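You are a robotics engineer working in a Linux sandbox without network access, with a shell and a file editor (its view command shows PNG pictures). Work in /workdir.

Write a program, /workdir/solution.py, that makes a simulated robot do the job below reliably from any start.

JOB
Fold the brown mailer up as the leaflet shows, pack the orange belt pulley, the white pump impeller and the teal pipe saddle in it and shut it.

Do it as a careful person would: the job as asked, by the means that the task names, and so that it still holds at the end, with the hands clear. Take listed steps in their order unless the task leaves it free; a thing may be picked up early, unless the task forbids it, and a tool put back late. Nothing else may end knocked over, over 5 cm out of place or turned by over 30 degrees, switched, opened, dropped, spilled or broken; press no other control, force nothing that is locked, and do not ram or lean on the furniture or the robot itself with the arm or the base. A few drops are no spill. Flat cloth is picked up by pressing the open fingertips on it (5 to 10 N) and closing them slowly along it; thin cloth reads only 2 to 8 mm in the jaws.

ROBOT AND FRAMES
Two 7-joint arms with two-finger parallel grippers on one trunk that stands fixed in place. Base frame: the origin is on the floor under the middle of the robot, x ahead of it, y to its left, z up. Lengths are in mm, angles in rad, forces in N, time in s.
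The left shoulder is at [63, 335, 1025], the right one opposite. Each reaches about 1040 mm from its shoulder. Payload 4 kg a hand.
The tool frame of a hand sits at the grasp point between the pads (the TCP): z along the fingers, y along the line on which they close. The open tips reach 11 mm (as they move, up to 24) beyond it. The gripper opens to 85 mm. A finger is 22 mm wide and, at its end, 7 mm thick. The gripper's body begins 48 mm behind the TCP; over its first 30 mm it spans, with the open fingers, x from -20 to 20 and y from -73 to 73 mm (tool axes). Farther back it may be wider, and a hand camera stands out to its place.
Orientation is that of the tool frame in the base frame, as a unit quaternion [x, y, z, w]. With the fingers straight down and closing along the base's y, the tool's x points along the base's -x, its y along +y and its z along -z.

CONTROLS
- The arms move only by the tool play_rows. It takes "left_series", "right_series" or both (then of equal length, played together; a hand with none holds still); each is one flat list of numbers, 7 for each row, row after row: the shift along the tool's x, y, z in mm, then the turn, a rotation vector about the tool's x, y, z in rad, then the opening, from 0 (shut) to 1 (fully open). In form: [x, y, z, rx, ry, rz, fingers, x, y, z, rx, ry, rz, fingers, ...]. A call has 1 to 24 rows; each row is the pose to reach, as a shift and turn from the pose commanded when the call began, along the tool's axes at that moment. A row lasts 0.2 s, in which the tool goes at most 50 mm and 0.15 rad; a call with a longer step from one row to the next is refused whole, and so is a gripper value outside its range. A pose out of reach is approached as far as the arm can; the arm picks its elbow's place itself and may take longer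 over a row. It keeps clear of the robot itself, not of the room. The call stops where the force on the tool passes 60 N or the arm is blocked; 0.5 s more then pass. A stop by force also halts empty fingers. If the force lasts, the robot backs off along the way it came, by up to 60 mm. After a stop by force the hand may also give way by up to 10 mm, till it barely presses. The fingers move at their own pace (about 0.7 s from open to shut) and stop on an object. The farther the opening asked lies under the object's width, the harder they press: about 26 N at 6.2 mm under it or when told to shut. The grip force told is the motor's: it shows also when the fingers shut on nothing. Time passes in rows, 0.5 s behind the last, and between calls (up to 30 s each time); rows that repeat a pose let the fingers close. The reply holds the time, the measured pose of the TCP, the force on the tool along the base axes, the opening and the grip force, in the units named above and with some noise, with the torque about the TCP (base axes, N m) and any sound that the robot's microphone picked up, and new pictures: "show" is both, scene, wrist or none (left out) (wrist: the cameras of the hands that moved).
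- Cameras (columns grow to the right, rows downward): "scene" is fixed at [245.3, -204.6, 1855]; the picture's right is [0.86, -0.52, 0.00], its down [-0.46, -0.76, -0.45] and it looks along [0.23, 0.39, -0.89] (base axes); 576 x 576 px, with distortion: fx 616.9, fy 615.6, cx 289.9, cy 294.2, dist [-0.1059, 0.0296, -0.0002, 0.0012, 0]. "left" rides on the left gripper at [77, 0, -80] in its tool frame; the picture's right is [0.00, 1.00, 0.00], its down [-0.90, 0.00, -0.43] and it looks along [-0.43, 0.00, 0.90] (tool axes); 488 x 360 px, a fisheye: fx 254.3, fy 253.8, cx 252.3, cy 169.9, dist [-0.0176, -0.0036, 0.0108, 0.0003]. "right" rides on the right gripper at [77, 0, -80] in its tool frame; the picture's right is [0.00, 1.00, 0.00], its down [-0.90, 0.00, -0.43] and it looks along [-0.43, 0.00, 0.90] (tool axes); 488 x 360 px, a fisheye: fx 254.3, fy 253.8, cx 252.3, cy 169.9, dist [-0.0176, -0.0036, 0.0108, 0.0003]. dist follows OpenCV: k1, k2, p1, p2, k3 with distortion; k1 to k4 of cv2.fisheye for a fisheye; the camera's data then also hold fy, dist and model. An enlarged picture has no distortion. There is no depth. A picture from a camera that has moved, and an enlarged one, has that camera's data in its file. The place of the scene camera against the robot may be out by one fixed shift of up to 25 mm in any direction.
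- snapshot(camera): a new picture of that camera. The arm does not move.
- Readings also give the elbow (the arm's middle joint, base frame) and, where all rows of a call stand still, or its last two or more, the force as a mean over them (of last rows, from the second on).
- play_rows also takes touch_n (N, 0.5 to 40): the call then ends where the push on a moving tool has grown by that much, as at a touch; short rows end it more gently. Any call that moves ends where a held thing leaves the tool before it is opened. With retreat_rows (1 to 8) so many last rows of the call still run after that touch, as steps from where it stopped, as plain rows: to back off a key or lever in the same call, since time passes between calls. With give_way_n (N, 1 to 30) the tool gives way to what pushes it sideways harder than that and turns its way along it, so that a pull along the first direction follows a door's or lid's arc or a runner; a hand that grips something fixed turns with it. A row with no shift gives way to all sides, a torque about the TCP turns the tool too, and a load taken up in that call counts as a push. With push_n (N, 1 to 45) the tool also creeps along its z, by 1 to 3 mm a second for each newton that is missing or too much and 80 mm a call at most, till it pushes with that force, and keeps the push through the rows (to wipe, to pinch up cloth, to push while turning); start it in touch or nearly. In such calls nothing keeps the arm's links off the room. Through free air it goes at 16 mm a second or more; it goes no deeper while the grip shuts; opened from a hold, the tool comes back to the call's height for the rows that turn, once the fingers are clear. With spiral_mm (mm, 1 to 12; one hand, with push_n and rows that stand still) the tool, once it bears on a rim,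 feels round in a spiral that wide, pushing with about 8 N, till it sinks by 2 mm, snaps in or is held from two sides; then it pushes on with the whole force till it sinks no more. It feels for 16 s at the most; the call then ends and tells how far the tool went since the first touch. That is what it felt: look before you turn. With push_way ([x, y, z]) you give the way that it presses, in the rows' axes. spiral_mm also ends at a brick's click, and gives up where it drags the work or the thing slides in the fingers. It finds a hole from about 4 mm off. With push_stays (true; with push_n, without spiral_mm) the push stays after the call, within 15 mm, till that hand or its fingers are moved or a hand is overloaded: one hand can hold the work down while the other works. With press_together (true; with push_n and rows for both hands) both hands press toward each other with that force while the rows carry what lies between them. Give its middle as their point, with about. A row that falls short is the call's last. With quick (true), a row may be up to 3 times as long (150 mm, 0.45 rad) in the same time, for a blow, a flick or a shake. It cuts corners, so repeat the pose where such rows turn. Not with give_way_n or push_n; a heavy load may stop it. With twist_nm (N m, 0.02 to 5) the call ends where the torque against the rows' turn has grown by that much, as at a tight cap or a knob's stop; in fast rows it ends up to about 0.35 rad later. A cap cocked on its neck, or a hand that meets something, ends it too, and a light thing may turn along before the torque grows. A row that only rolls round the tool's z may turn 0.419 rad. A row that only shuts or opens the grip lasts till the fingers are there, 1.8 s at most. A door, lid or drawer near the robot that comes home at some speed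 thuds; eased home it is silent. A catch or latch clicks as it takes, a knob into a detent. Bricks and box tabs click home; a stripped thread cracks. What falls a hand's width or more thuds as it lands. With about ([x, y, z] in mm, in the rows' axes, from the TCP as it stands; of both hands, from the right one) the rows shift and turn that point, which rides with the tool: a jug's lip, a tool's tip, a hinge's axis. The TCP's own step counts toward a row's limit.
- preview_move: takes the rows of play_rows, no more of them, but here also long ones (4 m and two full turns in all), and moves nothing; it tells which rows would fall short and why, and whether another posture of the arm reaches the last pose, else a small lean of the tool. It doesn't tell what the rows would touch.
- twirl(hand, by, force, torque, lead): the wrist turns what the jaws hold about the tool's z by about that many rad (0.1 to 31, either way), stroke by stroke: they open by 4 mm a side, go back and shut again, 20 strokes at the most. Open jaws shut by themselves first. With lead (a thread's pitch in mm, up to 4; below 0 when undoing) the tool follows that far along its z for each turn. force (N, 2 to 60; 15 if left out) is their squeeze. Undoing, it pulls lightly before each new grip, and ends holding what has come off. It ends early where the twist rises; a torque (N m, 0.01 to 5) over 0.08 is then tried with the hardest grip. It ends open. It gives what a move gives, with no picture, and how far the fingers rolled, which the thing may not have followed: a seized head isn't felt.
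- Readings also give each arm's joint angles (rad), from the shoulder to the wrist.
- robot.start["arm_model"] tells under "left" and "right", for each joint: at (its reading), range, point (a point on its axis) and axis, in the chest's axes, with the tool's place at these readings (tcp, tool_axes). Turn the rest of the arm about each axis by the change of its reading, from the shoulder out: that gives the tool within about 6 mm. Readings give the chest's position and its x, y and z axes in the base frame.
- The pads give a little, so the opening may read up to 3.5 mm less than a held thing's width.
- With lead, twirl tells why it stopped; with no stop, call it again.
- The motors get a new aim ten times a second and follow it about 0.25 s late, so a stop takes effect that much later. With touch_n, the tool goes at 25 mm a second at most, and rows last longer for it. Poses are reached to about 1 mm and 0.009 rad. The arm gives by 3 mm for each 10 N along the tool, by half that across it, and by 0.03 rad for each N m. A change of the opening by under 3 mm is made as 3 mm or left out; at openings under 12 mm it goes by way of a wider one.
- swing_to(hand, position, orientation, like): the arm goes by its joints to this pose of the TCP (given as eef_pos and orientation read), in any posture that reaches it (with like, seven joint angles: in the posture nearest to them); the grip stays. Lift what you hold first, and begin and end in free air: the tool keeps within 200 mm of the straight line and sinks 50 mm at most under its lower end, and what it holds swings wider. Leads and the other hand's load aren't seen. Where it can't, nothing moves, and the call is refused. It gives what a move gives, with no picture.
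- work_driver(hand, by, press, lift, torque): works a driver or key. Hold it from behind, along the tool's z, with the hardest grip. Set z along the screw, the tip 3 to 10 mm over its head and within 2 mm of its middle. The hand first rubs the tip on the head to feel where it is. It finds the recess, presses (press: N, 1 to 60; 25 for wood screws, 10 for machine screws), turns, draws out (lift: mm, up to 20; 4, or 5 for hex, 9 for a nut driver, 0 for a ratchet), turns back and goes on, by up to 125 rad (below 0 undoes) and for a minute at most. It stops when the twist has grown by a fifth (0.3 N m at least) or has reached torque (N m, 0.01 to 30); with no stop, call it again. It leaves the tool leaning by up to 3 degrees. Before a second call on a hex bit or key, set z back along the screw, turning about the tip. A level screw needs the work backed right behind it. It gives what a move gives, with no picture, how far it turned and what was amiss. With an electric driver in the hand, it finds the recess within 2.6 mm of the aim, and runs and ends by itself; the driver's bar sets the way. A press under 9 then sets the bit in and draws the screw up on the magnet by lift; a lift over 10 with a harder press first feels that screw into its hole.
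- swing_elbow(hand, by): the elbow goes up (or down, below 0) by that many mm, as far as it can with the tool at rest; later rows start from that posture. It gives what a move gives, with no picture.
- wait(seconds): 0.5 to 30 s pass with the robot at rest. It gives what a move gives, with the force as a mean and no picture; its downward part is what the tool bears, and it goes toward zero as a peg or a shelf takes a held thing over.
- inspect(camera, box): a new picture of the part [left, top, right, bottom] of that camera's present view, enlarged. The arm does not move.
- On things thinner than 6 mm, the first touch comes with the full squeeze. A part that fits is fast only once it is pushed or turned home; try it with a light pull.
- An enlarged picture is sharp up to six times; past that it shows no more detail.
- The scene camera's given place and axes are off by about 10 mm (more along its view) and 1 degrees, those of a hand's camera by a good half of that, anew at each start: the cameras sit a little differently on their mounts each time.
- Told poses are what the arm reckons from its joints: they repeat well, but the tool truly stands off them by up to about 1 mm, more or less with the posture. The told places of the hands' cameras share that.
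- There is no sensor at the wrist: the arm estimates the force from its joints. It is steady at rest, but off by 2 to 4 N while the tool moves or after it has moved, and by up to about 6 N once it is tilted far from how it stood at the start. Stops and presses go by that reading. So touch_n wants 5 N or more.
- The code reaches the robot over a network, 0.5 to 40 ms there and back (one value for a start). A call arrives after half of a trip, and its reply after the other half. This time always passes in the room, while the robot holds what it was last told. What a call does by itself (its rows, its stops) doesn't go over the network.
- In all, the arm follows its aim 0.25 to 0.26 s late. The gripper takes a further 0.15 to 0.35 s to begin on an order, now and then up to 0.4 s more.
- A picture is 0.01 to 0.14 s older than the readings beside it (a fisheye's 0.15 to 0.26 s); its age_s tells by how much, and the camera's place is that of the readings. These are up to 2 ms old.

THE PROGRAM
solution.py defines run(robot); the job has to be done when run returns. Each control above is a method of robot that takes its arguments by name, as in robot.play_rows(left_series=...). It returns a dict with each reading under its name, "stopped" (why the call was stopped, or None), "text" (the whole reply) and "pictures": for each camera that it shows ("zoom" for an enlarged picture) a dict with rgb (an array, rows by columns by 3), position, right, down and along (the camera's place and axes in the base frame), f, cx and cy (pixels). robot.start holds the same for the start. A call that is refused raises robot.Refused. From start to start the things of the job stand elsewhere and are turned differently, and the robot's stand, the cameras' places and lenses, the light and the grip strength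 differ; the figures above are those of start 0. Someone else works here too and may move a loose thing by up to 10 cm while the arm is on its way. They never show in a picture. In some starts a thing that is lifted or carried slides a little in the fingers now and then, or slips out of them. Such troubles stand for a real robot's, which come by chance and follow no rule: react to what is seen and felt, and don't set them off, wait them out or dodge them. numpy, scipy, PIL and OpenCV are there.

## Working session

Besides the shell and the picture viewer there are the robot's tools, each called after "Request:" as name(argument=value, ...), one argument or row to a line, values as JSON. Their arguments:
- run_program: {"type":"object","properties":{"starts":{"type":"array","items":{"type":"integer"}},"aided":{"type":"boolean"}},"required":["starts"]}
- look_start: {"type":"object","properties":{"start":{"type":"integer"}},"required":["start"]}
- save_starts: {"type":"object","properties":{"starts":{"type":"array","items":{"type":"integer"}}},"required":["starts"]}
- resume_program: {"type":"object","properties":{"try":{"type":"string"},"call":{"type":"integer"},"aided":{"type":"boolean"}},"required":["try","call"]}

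Start 0 reads:
clock: 0.0
left_eef_pos: [521.7, 399.6, 990.7]
left_orientation: [-0.001, 1.0, 0.0, 0.0]
left_force: [0.0, 0.0, 0.0]
left_moment: [0.0, 0.0, 0.0]
left_grip_width: 85.2
left_gripper_force: 0.1
left_joint angles: [0.489, 0.571, 1.054, 1.527, -0.504, 1.339, -2.529]
left_elbow: [268.9, 229.0, 1375.9]
right_eef_pos: [471.0, -569.3, 1024.6]
right_orientation: [-0.001, 1.0, 0.0, 0.001]
right_force: [0.0, 0.0, 0.0]
right_moment: [0.0, 0.0, 0.0]
right_grip_width: 85.2
right_gripper_force: 0.0
right_joint angles: [-0.204, 0.436, 0.508, 1.41, -0.215, 1.349, -2.421]
right_elbow: [235.9, -373.0, 1404.9]
chest position: [0.0, -0.0, 1024.9]
chest axes: [[1.0, 0.0004, 0.0], [-0.0004, 1.0, 0.0], [0.0, 0.0, 1.0]]
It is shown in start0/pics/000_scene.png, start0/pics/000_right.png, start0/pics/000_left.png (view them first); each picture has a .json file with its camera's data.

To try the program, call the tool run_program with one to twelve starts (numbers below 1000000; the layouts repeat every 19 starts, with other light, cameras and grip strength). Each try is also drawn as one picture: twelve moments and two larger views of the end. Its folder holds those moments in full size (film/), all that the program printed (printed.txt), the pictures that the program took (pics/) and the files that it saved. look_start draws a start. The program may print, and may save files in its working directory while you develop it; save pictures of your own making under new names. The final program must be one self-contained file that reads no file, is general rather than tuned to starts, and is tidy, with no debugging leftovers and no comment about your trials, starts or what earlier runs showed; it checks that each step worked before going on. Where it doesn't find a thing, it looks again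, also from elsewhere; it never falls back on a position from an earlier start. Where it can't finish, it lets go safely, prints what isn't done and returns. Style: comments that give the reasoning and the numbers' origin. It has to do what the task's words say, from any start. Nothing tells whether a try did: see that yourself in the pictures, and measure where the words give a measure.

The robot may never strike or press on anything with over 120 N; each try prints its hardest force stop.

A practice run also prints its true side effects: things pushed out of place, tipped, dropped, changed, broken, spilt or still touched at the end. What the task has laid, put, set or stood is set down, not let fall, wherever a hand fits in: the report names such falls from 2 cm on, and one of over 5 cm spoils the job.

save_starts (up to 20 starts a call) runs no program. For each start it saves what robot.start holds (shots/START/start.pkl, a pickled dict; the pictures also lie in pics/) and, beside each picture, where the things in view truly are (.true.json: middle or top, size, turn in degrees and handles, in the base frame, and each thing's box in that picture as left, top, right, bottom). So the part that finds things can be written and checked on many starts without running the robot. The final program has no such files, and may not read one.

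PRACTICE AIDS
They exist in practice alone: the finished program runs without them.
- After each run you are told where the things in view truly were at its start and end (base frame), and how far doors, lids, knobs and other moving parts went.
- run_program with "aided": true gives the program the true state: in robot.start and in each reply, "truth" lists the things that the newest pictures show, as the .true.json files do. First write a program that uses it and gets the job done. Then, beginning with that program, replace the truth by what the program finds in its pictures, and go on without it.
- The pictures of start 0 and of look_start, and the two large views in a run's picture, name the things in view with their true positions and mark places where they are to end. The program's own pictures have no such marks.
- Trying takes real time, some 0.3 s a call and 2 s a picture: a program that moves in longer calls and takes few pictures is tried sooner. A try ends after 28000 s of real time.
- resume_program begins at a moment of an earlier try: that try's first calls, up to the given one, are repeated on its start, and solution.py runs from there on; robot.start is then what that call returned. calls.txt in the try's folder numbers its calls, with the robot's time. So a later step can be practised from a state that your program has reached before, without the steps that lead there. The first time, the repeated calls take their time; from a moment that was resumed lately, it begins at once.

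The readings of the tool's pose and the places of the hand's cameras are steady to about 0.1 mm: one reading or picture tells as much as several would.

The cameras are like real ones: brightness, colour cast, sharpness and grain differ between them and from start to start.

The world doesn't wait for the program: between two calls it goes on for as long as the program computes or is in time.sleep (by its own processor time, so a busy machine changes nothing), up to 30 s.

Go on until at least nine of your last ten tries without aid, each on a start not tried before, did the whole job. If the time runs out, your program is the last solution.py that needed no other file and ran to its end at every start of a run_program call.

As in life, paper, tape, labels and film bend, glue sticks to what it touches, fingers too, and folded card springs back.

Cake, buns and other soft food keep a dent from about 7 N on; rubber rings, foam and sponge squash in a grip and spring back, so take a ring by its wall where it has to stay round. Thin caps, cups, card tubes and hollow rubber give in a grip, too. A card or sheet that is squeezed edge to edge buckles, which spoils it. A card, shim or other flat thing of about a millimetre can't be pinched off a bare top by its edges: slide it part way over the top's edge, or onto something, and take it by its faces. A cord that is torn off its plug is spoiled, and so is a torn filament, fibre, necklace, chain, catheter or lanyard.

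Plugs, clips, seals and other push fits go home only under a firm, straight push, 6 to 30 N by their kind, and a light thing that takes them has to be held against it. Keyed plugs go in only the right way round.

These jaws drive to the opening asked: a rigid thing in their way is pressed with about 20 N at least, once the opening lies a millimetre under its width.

```bash
cd /workdir; ls -laR . | head -50; cat start0/pics/*.json; nproc; free -g; python3 -c "import cv2, numpy, scipy; print(cv2.__version__, numpy.__version__, scipy.__version__)"; python3 --version
```

```text
.:
total 16
drwxr-xr-x  4 agent agent 4096 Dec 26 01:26 .
drwxr-xr-x 22 root  root  4096 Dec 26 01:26 ..
drwxr-xr-x  2 agent agent 4096 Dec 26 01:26 pics
drwxr-xr-x  3 agent agent 4096 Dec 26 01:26 start0

./pics:
total 8
drwxr-xr-x 2 agent agent 4096 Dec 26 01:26 .
drwxr-xr-x 4 agent agent 4096 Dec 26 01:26 ..

./start0:
total 12
drwxr-xr-x 3 agent agent 4096 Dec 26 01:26 .
drwxr-xr-x 4 agent agent 4096 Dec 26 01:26 ..
drwxr-xr-x 2 agent agent 4096 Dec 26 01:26 pics

./start0/pics:
total 908
drwxr-xr-x 2 agent agent   4096 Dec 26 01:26 .
drwxr-xr-x 3 agent agent   4096 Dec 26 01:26 ..
-rw-r--r-- 1 agent agent    270 Jan  1  1970 000_left.json
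-rw-r--r-- 1 agent agent 253708 Jan  1  1970 000_left.png
-rw-r--r-- 1 agent agent    266 Jan  1  1970 000_right.json
-rw-r--r-- 1 agent agent 231379 Jan  1  1970 000_right.png
-rw-r--r-- 1 agent agent    274 Jan  1  1970 000_scene.json
-rw-r--r-- 1 agent agent 421565 Jan  1  1970 000_scene.png
{"position": [444.3, 399.2, 1070.1], "right": [-0.0013, 1.0, -0.0002], "down": [0.9032, 0.0012, 0.4292], "along": [0.4292, 0.0004, -0.9032], "f": 254.3, "cx": 252.3, "cy": 169.9, "fy": 253.8, "dist": [-0.0176, -0.0036, 0.0108, 0.0003], "model": "fisheye", "age_s": 0.22}{"position": [393.7, -570.0, 1103.6], "right": [-0.0009, 1.0, 0.0017], "down": [0.903, 0.0, 0.4297], "along": [0.4297, 0.0019, -0.903], "f": 254.3, "cx": 252.3, "cy": 169.9, "fy": 253.8, "dist": [-0.0176, -0.0036, 0.0108, 0.0003], "model": "fisheye", "age_s": 0.224}{"position": [245.3, -204.6, 1855.0], "right": [0.857, -0.5153, 0.0], "down": [-0.4591, -0.7635, -0.4542], "along": [0.234, 0.3893, -0.8909], "f": 616.9, "cx": 289.9, "cy": 294.2, "fy": 615.6, "dist": [-0.1059, 0.0296, -0.0002, 0.0012, 0], "model": "radial", "age_s": 0.117}2
               total        used        free      shared  buff/cache   available
Mem:               3           0           3           0           0           3
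Swap:              0           0           0
4.12.0 2.3.5 1.16.1
Python 3.13.15
```

View /workdir/start0/pics/000_scene.png

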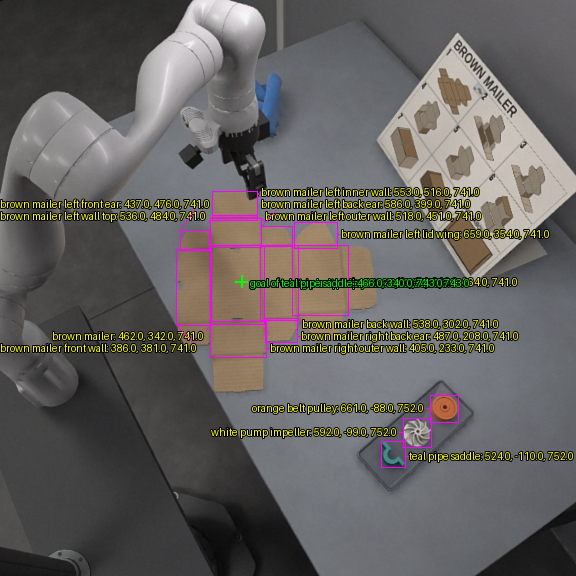

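View /workdir/start0/pics/000_right.png

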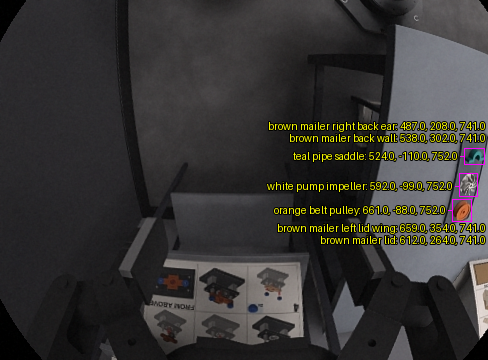

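View /workdir/start0/pics/000_left.png

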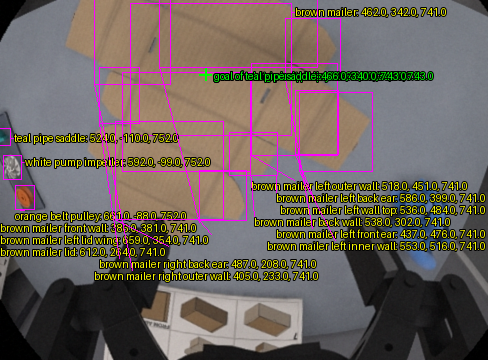

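Request:
save_starts(
  starts=[0,1,2,3,4,5,6,7,8,9,10,11,12,13,14,15,16,17,18],
)

```text
shots/0: start.pkl, pics/000_scene.true.json, pics/000_right.true.json, pics/000_left.true.json
shots/1: start.pkl, pics/000_scene.true.json, pics/000_right.true.json, pics/000_left.true.json
shots/2: start.pkl, pics/000_scene.true.json, pics/000_right.true.json, pics/000_left.true.json
shots/3: start.pkl, pics/000_scene.true.json, pics/000_right.true.json, pics/000_left.true.json
shots/4: start.pkl, pics/000_scene.true.json, pics/000_right.true.json, pics/000_left.true.json
shots/5: start.pkl, pics/000_scene.true.json, pics/000_right.true.json, pics/000_left.true.json
shots/6: start.pkl, pics/000_scene.true.json, pics/000_right.true.json, pics/000_left.true.json
shots/7: start.pkl, pics/000_scene.true.json, pics/000_right.true.json, pics/000_left.true.json
shots/8: start.pkl, pics/000_scene.true.json, pics/000_right.true.json, pics/000_left.true.json
shots/9: start.pkl, pics/000_scene.true.json, pics/000_right.true.json, pics/000_left.true.json
shots/10: start.pkl, pics/000_scene.true.json, pics/000_right.true.json, pics/000_left.true.json
shots/11: start.pkl, pics/000_scene.true.json, pics/000_right.true.json, pics/000_left.true.json
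shots/12: start.pkl, pics/000_scene.true.json, pics/000_right.true.json, pics/000_left.true.json
shots/13: start.pkl, pics/000_scene.true.json, pics/000_right.true.json, pics/000_left.true.json
shots/14: start.pkl, pics/000_scene.true.json, pics/000_right.true.json, pics/000_left.true.json
shots/15: start.pkl, pics/000_scene.true.json, pics/000_right.true.json, pics/000_left.true.json
shots/16: start.pkl, pics/000_scene.true.json, pics/000_right.true.json, pics/000_left.true.json
shots/17: start.pkl, pics/000_scene.true.json, pics/000_right.true.json, pics/000_left.true.json
shots/18: start.pkl, pics/000_scene.true.json, pics/000_right.true.json, pics/000_left.true.json
```

```bash
cd /workdir; ls shots/0 shots/0/pics; python3 -c "
import json
print(json.dumps(json.load(open('shots/0/pics/000_scene.true.json'))))
import pickle
s=pickle.load(open('shots/0/start.pkl','rb'))
for k,v in s.items():
    if k!='pictures': print(k,v)
for k,v in s['pictures'].items(): print(k,{a:b for a,b in v.items() if a!='rgb'})
"
python3 -c "
import pickle,numpy as np,cv2
ims=[]
for i in range(19):
    s=pickle.load(open(f'shots/{i}/start.pkl','rb'))
    im=s['pictures']['scene']['rgb'][:,:,::-1].copy()
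    cv2.putText(im,str(i),(10,30),0,1,(0,255,255),2)
    ims.append(im)
ims.append(np.zeros_like(ims[0]))
print([i.shape for i in ims])
ims=[cv2.resize(i,(576,576)) for i in ims]
cv2.imwrite('pics/all_a.png',np.vstack([np.hstack(ims[r*3:r*3+3]) for r in range(3)]))
cv2.imwrite('pics/all_b.png',np.vstack([np.hstack(ims[9+r*3:9+r*3+3]) for r in range(3)]))
cv2.imwrite('pics/all_c.png',ims[18])
"
```

```text
shots/0:
pics
start.pkl

shots/0/pics:
000_left.json
000_left.png
000_left.true.json
000_right.json
000_right.png
000_right.true.json
000_scene.json
000_scene.png
000_scene.true.json
{"time_s": 0.0, "things": [{"name": "brown mailer", "centre": [462.0, 342.0, 741.0], "size": [176.0, 103.0, 3.0], "yaw": -117.0, "tilt": 0, "foot_top_z": [740.0, 743.0], "box": [210, 245, 264, 324]}, {"name": "orange belt pulley", "centre": [661.0, -88.0, 752.0], "size": [46.0, 46.0, 16.0], "yaw": 99.0, "tilt": 0, "foot_top_z": [744.0, 760.0], "box": [430, 395, 458, 422]}, {"name": "brown mailer inside", "top": [466.0, 340.0, 743.0], "size": [132.0, 76.0], "yaw": -117.0}, {"name": "white pump impeller", "centre": [592.0, -99.0, 752.0], "size": [48.0, 48.0, 16.0], "yaw": 99.0, "tilt": 0, "foot_top_z": [744.0, 760.0], "box": [403, 418, 431, 447]}, {"name": "teal pipe saddle", "centre": [524.0, -110.0, 752.0], "size": [52.0, 23.0, 16.0], "yaw": 99.0, "tilt": 0, "foot_top_z": [744.0, 760.0], "box": [381, 441, 405, 467]}, {"name": "brown mailer left outer wall", "centre": [518.0, 451.0, 741.0], "moves": "turns", "axis": [0.89, -0.46, 0.0], "pivot": [503.0, 420.0, 741.0], "now": -0.0, "shut_open": [90.0, 0.0], "box": [210, 218, 261, 247]}, {"name": "brown mailer left back ear", "centre": [586.0, 399.0, 741.0], "handles": [[591.0, 415.0, 741.0]], "moves": "turns", "axis": [0.89, -0.46, 0.0], "pivot":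 [578.0, 377.0, 741.0], "now": 0.0, "shut_open": [90.0, 0.0], "box": [261, 226, 292, 246]}, {"name": "brown mailer left wall top", "centre": [536.0, 484.0, 741.0], "moves": "turns", "axis": [0.89, -0.46, 0.0], "pivot": [534.0, 481.0, 741.0], "now": -0.0, "shut_open": [90.0, 0.0], "box": [212, 215, 257, 220]}, {"name": "brown mailer back wall", "centre": [538.0, 302.0, 741.0], "moves": "turns", "axis": [-0.46, -0.89, 0.0], "pivot": [508.0, 318.0, 741.0], "now": -0.0, "shut_open": [90.0, 0.0], "box": [260, 245, 298, 320]}, {"name": "brown mailer left front ear", "centre": [437.0, 476.0, 741.0], "handles": [[448.0, 489.0, 741.0]], "moves": "turns", "axis": [0.89, -0.46, 0.0], "pivot": [425.0, 457.0, 741.0], "now": -0.0, "shut_open": [90.0, 0.0], "box": [180, 230, 209, 250]}, {"name": "brown mailer left inner wall", "centre": [553.0, 516.0, 741.0], "handles": [[564.0, 539.0, 741.0]], "moves": "turns", "axis": [0.89, -0.46, 0.0], "pivot": [537.0, 487.0, 741.0], "now": -0.0, "shut_open": [90.0, 0.0], "box": [212, 191, 257, 217]}, {"name": "brown mailer front wall", "centre": [386.0, 381.0, 741.0], "moves": "turns", "axis": [0.46, 0.89, 0.0], "pivot": [416.0, 366.0, 741.0], "now": 0.0, "shut_open": [90.0, 0.0], "box": [176, 249, 211, 325]}, {"name": "brown mailer left lid wing", "centre": [659.0, 354.0, 741.0], "handles": [[679.0, 373.0, 741.0]], "moves": "turns", "axis": [0.89, -0.46, 0.0], "pivot": [646.0, 333.0, 741.0], "now": 0.0, "shut_open": [90.0, 0.0], "box": [294, 222, 337, 248]}, {"name": "brown mailer lid", "centre": [612.0, 264.0, 741.0], "moves": "turns", "axis": [-0.46, -0.89, 0.0], "pivot": [568.0, 287.0, 741.0], "now": -0.0, "shut_open": [90.0, 0.0], "box": [292, 245, 348, 315]}, {"name": "brown mailer right back ear", "centre": [487.0, 208.0, 741.0], "handles":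 [[476.0, 195.0, 741.0]], "moves": "turns", "axis": [-0.89, 0.46, 0.0], "pivot": [499.0, 227.0, 741.0], "now": 0.0, "shut_open": [90.0, 0.0], "box": [265, 318, 297, 342]}, {"name": "brown mailer right outer wall", "centre": [405.0, 233.0, 741.0], "moves": "turns", "axis": [-0.89, 0.46, 0.0], "pivot": [421.0, 264.0, 741.0], "now": -0.0, "shut_open": [90.0, 0.0], "box": [210, 321, 266, 357]}]}
stopped None
text clock: 0.0
left_eef_pos: [521.7, 399.6, 990.7]
left_orientation: [-0.001, 1.0, 0.0, 0.0]
left_force: [0.0, 0.0, 0.0]
left_moment: [0.0, 0.0, 0.0]
left_grip_width: 85.2
left_gripper_force: 0.1
left_joint angles: [0.489, 0.571, 1.054, 1.527, -0.504, 1.339, -2.529]
left_elbow: [268.9, 229.0, 1375.9]
right_eef_pos: [471.0, -569.3, 1024.6]
right_orientation: [-0.001, 1.0, 0.0, 0.001]
right_force: [0.0, 0.0, 0.0]
right_moment: [0.0, 0.0, 0.0]
right_grip_width: 85.2
right_gripper_force: 0.0
right_joint angles: [-0.204, 0.436, 0.508, 1.41, -0.215, 1.349, -2.421]
right_elbow: [235.9, -373.0, 1404.9]
chest position: [0.0, -0.0, 1024.9]
chest axes: [[1.0, 0.0004, 0.0], [-0.0004, 1.0, 0.0], [0.0, 0.0, 1.0]]
clock 0.0
left_eef_pos [521.7, 399.6, 990.7]
left_orientation [-0.001, 1.0, 0.0, 0.0]
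left_force [0.0, 0.0, 0.0]
left_moment [0.0, 0.0, 0.0]
left_grip_width 85.2
left_gripper_force 0.1
left_joint angles [0.489, 0.571, 1.054, 1.527, -0.504, 1.339, -2.529]
left_elbow [268.9, 229.0, 1375.9]
right_eef_pos [471.0, -569.3, 1024.6]
right_orientation [-0.001, 1.0, 0.0, 0.001]
right_force [0.0, 0.0, 0.0]
right_moment [0.0, 0.0, 0.0]
right_grip_width 85.2
right_gripper_force 0.0
right_joint angles [-0.204, 0.436, 0.508, 1.41, -0.215, 1.349, -2.421]
right_elbow [235.9, -373.0, 1404.9]
chest position [0.0, -0.0, 1024.9]
chest axes [[1.0, 0.0004, 0.0], [-0.0004, 1.0, 0.0], [0.0, 0.0, 1.0]]
arm_model {'left': {'at': [0.48834, 0.57107, 1.05348, 1.52734, -0.50475, 1.33832, -2.52898], 'range': [[-3.05433, 3.05433], [-2.19911, 2.19911], [-3.05433, 3.05433], [0.03491, 2.53073], [-3.05433, 3.05433], [-2.04204, 2.04204], [-3.05433, 3.05433]], 'point': [[60.0, 330.0, -128.4], [62.5, 334.7, 0.0], [165.9, 287.0, 177.0], [269.0, 228.7, 351.0], [437.4, 340.6, 299.9], [521.7, 399.9, 275.5], [521.9, 399.6, 108.1]], 'axis': [[0.0, 0.0, -1.0], [0.4692, 0.8831, 0.0], [0.4773, -0.2536, 0.8413], [-0.4137, 0.7799, 0.4698], [0.7952, 0.5607, -0.2306], [-0.5764, 0.8171, -0.0008], [0.0003, -0.0008, -1.0]], 'slides': [False, False, False, False, False, False, False], 'tcp': [521.9, 399.5, -34.0], 'tool_axes': [[-1.0, -0.0018, -0.0003], [-0.0018, 1.0, -0.0008], [0.0003, -0.0008, -1.0]]}, 'right': {'at': [-0.20438, 0.43668, 0.50841, 1.41092, -0.21398, 1.34827, -2.42042], 'range': [[-3.05433, 3.05433], [-2.19911, 2.19911], [-3.05433, 3.05433], [0.03491, 2.53073], [-3.05433, 3.05433], [-2.04204, 2.04204], [-3.05433, 3.05433]], 'point': [[60.0, -330.0, -128.4], [58.9, -335.3, 0.0], [144.7, -359.6, 190.6], [235.7, -372.8, 380.0], [392.5, -501.9, 332.7], [470.3, -569.8, 309.3], [470.6, -569.6, 141.9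]], 'axis': [[0.0, 0.0, 1.0], [0.203, 0.9792, 0.0], [-0.4141, 0.0859, -0.9062], [0.6093, 0.7658, -0.2059], [-0.7335, 0.6429, 0.2205], [0.6593, 0.7519, 0.0012], [-0.0009, -0.0008, 1.0]], 'slides': [False, False, False, False, False, False, False], 'tcp': [470.7, -569.4, -0.2], 'tool_axes': [[-1.0, -0.0012, -0.0009], [-0.0012, 1.0, 0.0008], [0.0009, 0.0008, -1.0]]}}
scene {'position': array([ 245.3, -204.6, 1855. ]), 'right': array([ 0.857 , -0.5153,  0.    ]), 'down': array([-0.4591, -0.7635, -0.4542]), 'along': array([ 0.234 ,  0.3893, -0.8909]), 'f': 616.9, 'cx': 289.9, 'cy': 294.2, 'fy': 615.6, 'dist': array([-0.1059,  0.0296, -0.0002,  0.0012,  0.    ]), 'model': 'radial', 'age_s': 0.117}
right {'position': array([ 393.7, -570. , 1103.6]), 'right': array([-9.0e-04,  1.0e+00,  1.7e-03]), 'down': array([0.903 , 0.    , 0.4297]), 'along': array([ 0.4297,  0.0019, -0.903 ]), 'f': 254.3, 'cx': 252.3, 'cy': 169.9, 'fy': 253.8, 'dist': array([-0.0176, -0.0036,  0.0108,  0.0003]), 'model': 'fisheye', 'age_s': 0.224}
left {'position': array([ 444.3,  399.2, 1070.1]), 'right': array([-1.3e-03,  1.0e+00, -2.0e-04]), 'down': array([0.9032, 0.0012, 0.4292]), 'along': array([ 4.292e-01,  4.000e-04, -9.032e-01]), 'f': 254.3, 'cx': 252.3, 'cy': 169.9, 'fy': 253.8, 'dist': array([-0.0176, -0.0036,  0.0108,  0.0003]), 'model': 'fisheye', 'age_s': 0.22}
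[(576, 576, 3), (576, 576, 3), (576, 576, 3), (576, 576, 3), (576, 576, 3), (576, 576, 3), (576, 576, 3), (576, 576, 3), (576, 576, 3), (576, 576, 3), (576, 576, 3), (576, 576, 3), (576, 576, 3), (576, 576, 3), (576, 576, 3), (576, 576, 3), (576, 576, 3), (576, 576, 3), (576, 576, 3), (576, 576, 3)]
```

View /workdir/pics/all_a.png

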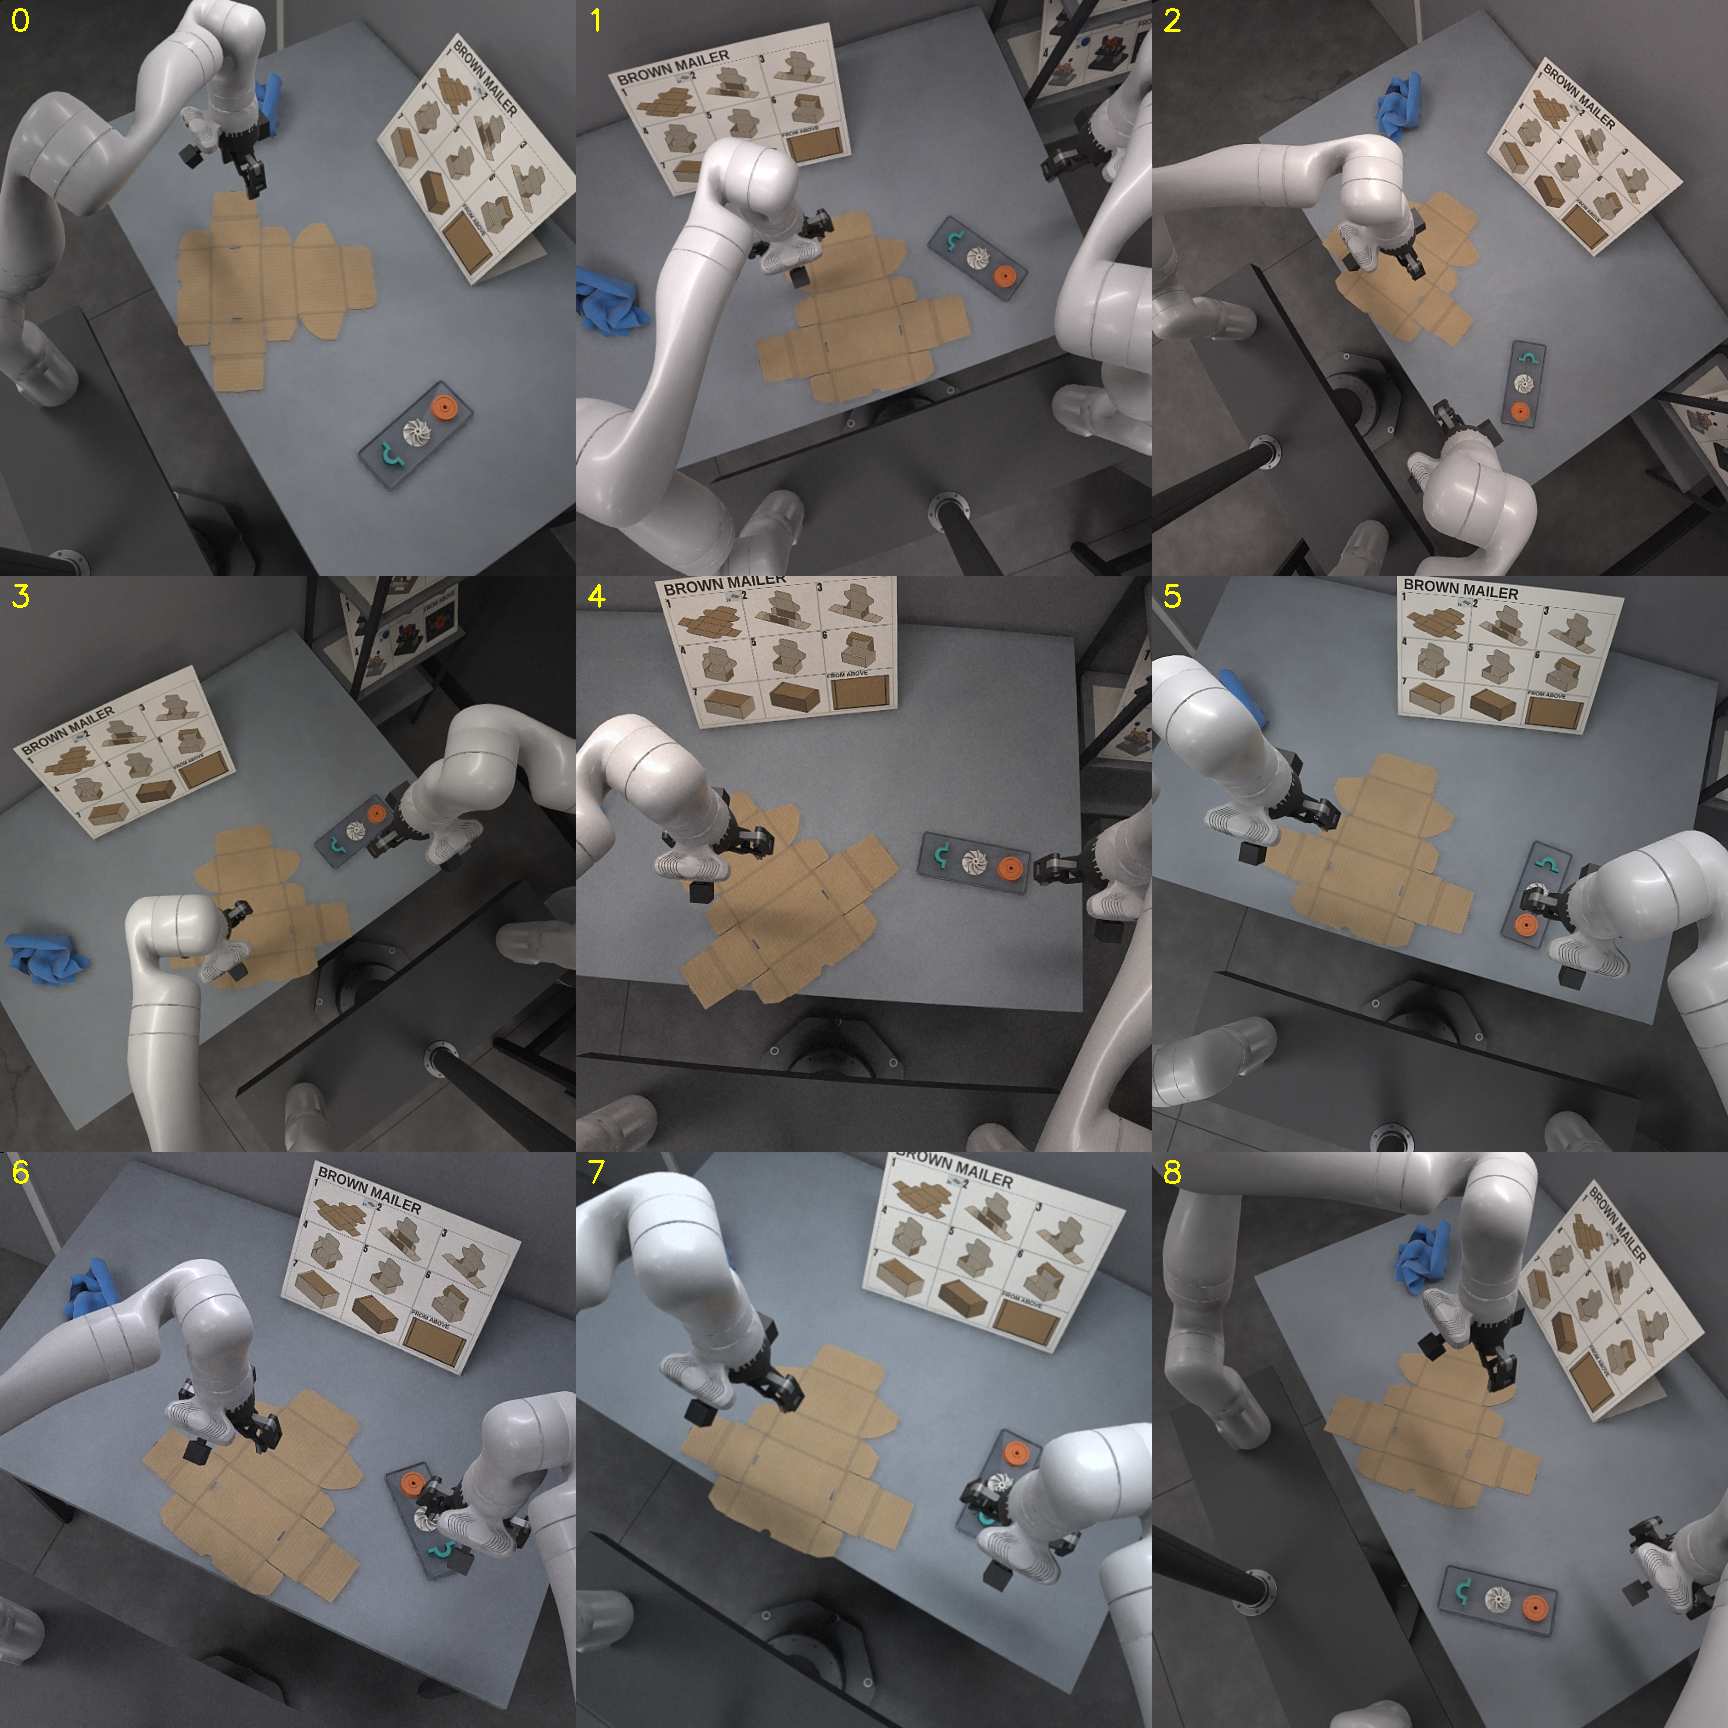

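View /workdir/pics/all_b.png

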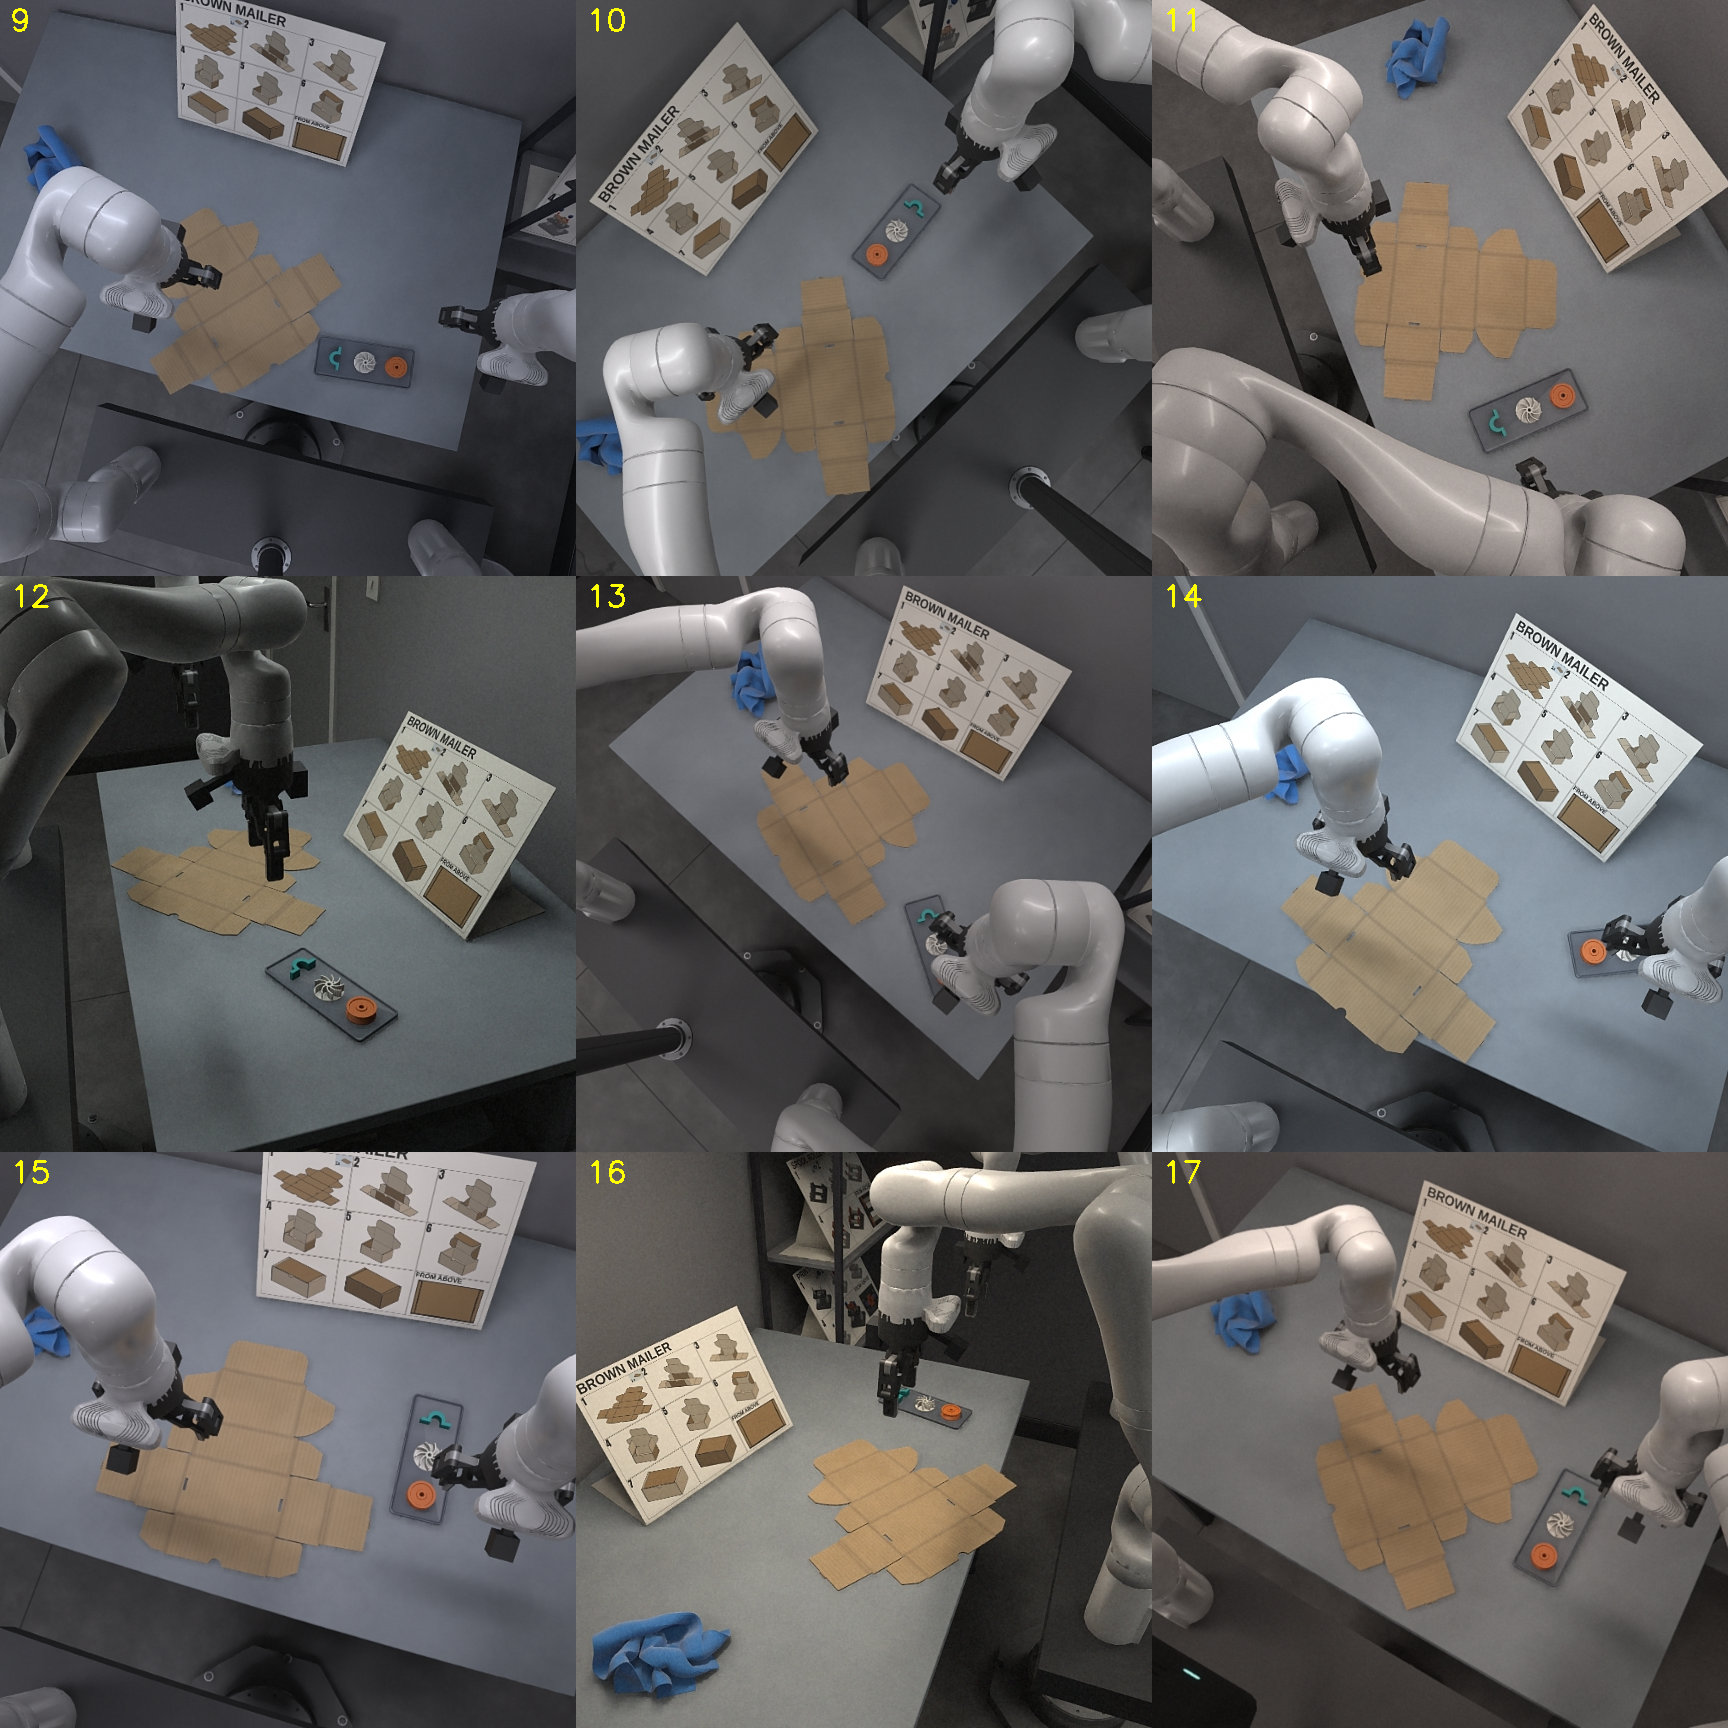

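```bash
cd /workdir; cat > truth_tab.py <<'EOF'
import json,glob,numpy as np,pickle
allp={}
for i in range(19):
    T={}
    for c in ['scene','left','right']:
        for t in json.load(open(f'shots/{i}/pics/000_{c}.true.json'))['things']:
            T[t['name']]=t
    m=T['brown mailer']
    s=pickle.load(open(f'shots/{i}/start.pkl','rb'))
    print(i,m['centre'],m['size'],m['yaw'],m['foot_top_z'],[ (T[n]['centre'],T[n]['yaw']) if n in T else None for n in ['orange belt pulley','white pump impeller','teal pipe saddle']], s['chest position'], len(T))
    a=np.radians(m['yaw']);R=np.array([[np.cos(a),np.sin(a),0],[-np.sin(a),np.cos(a),0],[0,0,1]])
    for n,t in T.items():
        if 'pivot' in t:
            allp.setdefault(n,[]).append(np.r_[R@(np.array(t['centre'])-m['centre']),R@(np.array(t['pivot'])-m['centre']),R@np.array(t['axis']),(R@(np.array(t['handles'][0])-m['centre']) if 'handles' in t else np.zeros(3)),t['shut_open']])
        elif n not in ['brown mailer']:
            allp.setdefault(n,[]).append(np.array(t['size']))
np.set_printoptions(precision=1,suppress=True,linewidth=200)
for n,v in sorted(allp.items()):
    print(n,len(v),np.mean(v,0),'sd',np.std(v,0).max())
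EOF
python3 truth_tab.py
cat > solution.py <<'EOF'
def run(robot):
    print(robot.start.keys())
    print(dir(robot))
    r=robot.inspect(camera='scene',box=[100,0,330,150])
    print(r['text'])
    for b in ([90,20,180,110],[160,20,250,110],[230,20,320,110],[100,70,190,160],[170,70,260,160],[240,70,330,160]):
        robot.inspect(camera='scene',box=b)
    print(robot.start.get('truth'))
EOF
```

```text
0 [462.0, 342.0, 741.0] [176.0, 103.0, 3.0] -117.0 [740.0, 743.0] [([661.0, -88.0, 752.0], 99.0), ([592.0, -99.0, 752.0], 99.0), ([524.0, -110.0, 752.0], 99.0)] [0.0, -0.0, 1024.9] 16
1 [349.0, 47.0, 741.0] [176.0, 103.0, 3.0] -96.0 [740.0, 743.0] [([374.0, -289.0, 752.0], -56.0), ([431.0, -249.0, 752.0], -56.0), ([489.0, -210.0, 752.0], -56.0)] [0.1, 0.1, 1024.6] 16
2 [477.0, 189.0, 741.0] [176.0, 103.0, 3.0] -72.0 [740.0, 743.0] [([555.0, -273.0, 752.0], -44.0), ([604.0, -223.0, 752.0], -44.0), ([652.0, -173.0, 752.0], -44.0)] [-0.1, 0.1, 1024.7] 16
3 [453.0, 190.0, 741.0] [176.0, 103.0, 3.0] -115.0 [740.0, 743.0] [([531.0, -239.0, 752.0], 4.0), ([526.0, -169.0, 752.0], 4.0), ([522.0, -100.0, 752.0], 4.0)] [-0.1, 0.1, 1024.9] 16
4 [456.0, 70.0, 741.0] [176.0, 103.0, 3.0] -50.0 [740.0, 743.0] [([583.0, -349.0, 752.0], -7.0), ([592.0, -279.0, 752.0], -7.0), ([601.0, -211.0, 752.0], -7.0)] [-0.1, -0.1, 1024.9] 16
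5 [444.0, 212.0, 741.0] [176.0, 103.0, 3.0] -93.0 [740.0, 743.0] [([442.0, -139.0, 752.0], -95.0), ([512.0, -146.0, 752.0], -95.0), ([581.0, -152.0, 752.0], -95.0)] [0.0, 0.1, 1024.8] 16
6 [447.0, 66.0, 741.0] [176.0, 103.0, 3.0] -102.0 [740.0, 743.0] [([626.0, -198.0, 752.0], 135.0), ([576.0, -248.0, 752.0], 135.0), ([527.0, -296.0, 752.0], 135.0)] [-0.1, 0.0, 1024.9] 16
7 [454.0, 176.0, 741.0] [176.0, 103.0, 3.0] -84.0 [740.0, 743.0] [([704.0, -168.0, 752.0], 92.0), ([634.0, -171.0, 752.0], 92.0), ([565.0, -173.0, 752.0], 92.0)] [-0.0, -0.1, 1024.8] 16
8 [390.0, 113.0, 741.0] [176.0, 103.0, 3.0] -48.0 [740.0, 743.0] [([398.0, -281.0, 752.0], 48.0), ([346.0, -234.0, 752.0], 48.0), ([295.0, -187.0, 752.0], 48.0)] [-0.1, -0.1, 1024.9] 16
9 [430.0, 183.0, 741.0] [176.0, 103.0, 3.0] -43.0 [740.0, 743.0] [([416.0, -165.0, 752.0], 5.0), ([410.0, -96.0, 752.0], 5.0), ([403.0, -26.0, 752.0], 5.0)] [-0.1, -0.1, 1024.9] 16
10 [385.0, 143.0, 741.0] [176.0, 103.0, 3.0] -36.0 [740.0, 743.0] [([521.0, -115.0, 752.0], -172.0), ([530.0, -185.0, 752.0], -172.0), ([539.0, -254.0, 752.0], -172.0)] [0.1, 0.1, 1024.6] 16
11 [450.0, 6.0, 741.0] [176.0, 103.0, 3.0] -118.0 [740.0, 743.0] [([614.0, -311.0, 752.0], 89.0), ([545.0, -309.0, 752.0], 89.0), ([475.0, -307.0, 752.0], 89.0)] [0.2, 0.1, 1024.7] 16
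12 [453.0, 98.0, 741.0] [176.0, 103.0, 3.0] -48.0 [740.0, 743.0] [([599.0, -322.0, 752.0], 25.0), ([570.0, -259.0, 752.0], 25.0), ([541.0, -196.0, 752.0], 25.0)] [0.1, -0.1, 1024.8] 16
13 [502.0, 78.0, 741.0] [176.0, 103.0, 3.0] -108.0 [740.0, 743.0] [([444.0, -357.0, 752.0], -32.0), ([481.0, -298.0, 752.0], -32.0), ([518.0, -239.0, 752.0], -32.0)] [-0.2, 0.0, 1024.8] 16
14 [416.0, 256.0, 741.0] [176.0, 103.0, 3.0] -104.0 [740.0, 743.0] [([597.0, -94.0, 752.0], -150.0), ([632.0, -155.0, 752.0], -150.0), ([667.0, -215.0, 752.0], -150.0)] [-0.0, 0.0, 1024.9] 16
15 [479.0, 160.0, 741.0] [176.0, 103.0, 3.0] -87.0 [740.0, 743.0] [([561.0, -141.0, 752.0], -89.0), ([631.0, -139.0, 752.0], -89.0), ([701.0, -137.0, 752.0], -89.0)] [0.0, -0.1, 1024.8] 16
16 [432.0, 213.0, 741.0] [176.0, 103.0, 3.0] -121.0 [740.0, 743.0] [([469.0, -156.0, 752.0], -101.0), ([538.0, -169.0, 752.0], -101.0), ([606.0, -183.0, 752.0], -101.0)] [0.2, -0.0, 1024.8] 16
17 [423.0, 126.0, 741.0] [176.0, 103.0, 3.0] -130.0 [740.0, 743.0] [([446.0, -186.0, 752.0], -90.0), ([516.0, -186.0, 752.0], -90.0), ([585.0, -185.0, 752.0], -90.0)] [-0.0, 0.0, 1024.8] 16
18 [419.0, 194.0, 741.0] [176.0, 103.0, 3.0] -153.0 [740.0, 743.0] [([502.0, -338.0, 752.0], -11.0), ([516.0, -270.0, 752.0], -11.0), ([530.0, -202.0, 752.0], -11.0)] [-0.0, -0.2, 1024.7] 16
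brown mailer back wall 19 [ 0.  85.6  0.   0.1 51.5  0.   1.  -0.   0.   0.   0.   0.  90.   0. ] sd 0.5550865273562814
brown mailer front wall 16 [  0.2 -85.4   0.    0.1 -51.5   0.   -1.    0.    0.    0.    0.    0.   90.    0. ] sd 0.6386508177382352
brown mailer inside 19 [132.  76.] sd 0.0
brown mailer left back ear 18 [-107.5   84.1    0.   -84.9   86.3    0.     0.     1.     0.  -124.2   80.4    0.    90.     0. ] sd 0.8483890613239212
brown mailer left front ear 12 [-107.4  -84.     0.   -84.9  -86.4    0.     0.     1.     0.  -124.3  -80.3    0.    90.     0. ] sd 0.9368531937410176
brown mailer left inner wall 9 [-196.4    0.2    0.  -163.1    0.3    0.     0.     1.     0.  -222.3    0.2    0.    90.     0. ] sd 1.224927275854068
brown mailer left lid wing 14 [-101.8  169.1    0.   -76.7  167.9    0.     0.     1.     0.  -127.8  178.3    0.    90.     0. ] sd 1.0019022051541513
brown mailer left outer wall 17 [-122.3   -0.1    0.   -88.3   -0.     0.     0.     1.     0.     0.     0.     0.    90.     0. ] sd 0.6842809103562328
brown mailer left wall top 15 [-159.9   -0.1    0.  -156.2    0.     0.     0.     1.     0.     0.     0.     0.    90.     0. ] sd 1.0027211010007844
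brown mailer lid 18 [  0.1 169.4   0.    0.  119.5   0.    1.   -0.    0.    0.    0.    0.   90.    0. ] sd 0.884712914422952
brown mailer right back ear 16 [107.7  84.    0.   85.   86.1   0.   -0.   -1.    0.  124.5  80.3   0.   90.    0. ] sd 0.6588834546247472
brown mailer right front ear 7 [108.  -83.8   0.   85.1 -86.1   0.    0.   -1.    0.  124.7 -79.8   0.   90.    0. ] sd 0.7494372839210589
brown mailer right inner wall 7 [196.4   0.6   0.  163.4   0.3   0.    0.   -1.    0.  222.2   0.6   0.   90.    0. ] sd 1.1406916833541396
brown mailer right lid wing 8 [102.5 168.7   0.   77.3 167.8   0.   -0.   -1.    0.  128.3 178.1   0.   90.    0. ] sd 1.0052948973583493
brown mailer right outer wall 11 [122.5  -0.    0.   88.4   0.1   0.    0.   -1.    0.    0.    0.    0.   90.    0. ] sd 0.7699469152239582
brown mailer right wall top 5 [160.    0.2   0.  156.4   0.2   0.    0.   -1.    0.    0.    0.    0.   90.    0. ] sd 1.0377845097269944
brown mailer tuck flap 5 [  0.7 249.8   0.    0.9 219.    0.    1.   -0.    0.    0.9 272.4   0.   90.    0. ] sd 1.1900754061143064
grey order tray 12 [ 90. 220.   8.] sd 0.0
orange belt pulley 19 [46. 46. 16.] sd 0.0
teal pipe saddle 19 [52. 23. 16.] sd 0.0
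white pump impeller 19 [48. 48. 16.] sd 0.0
```

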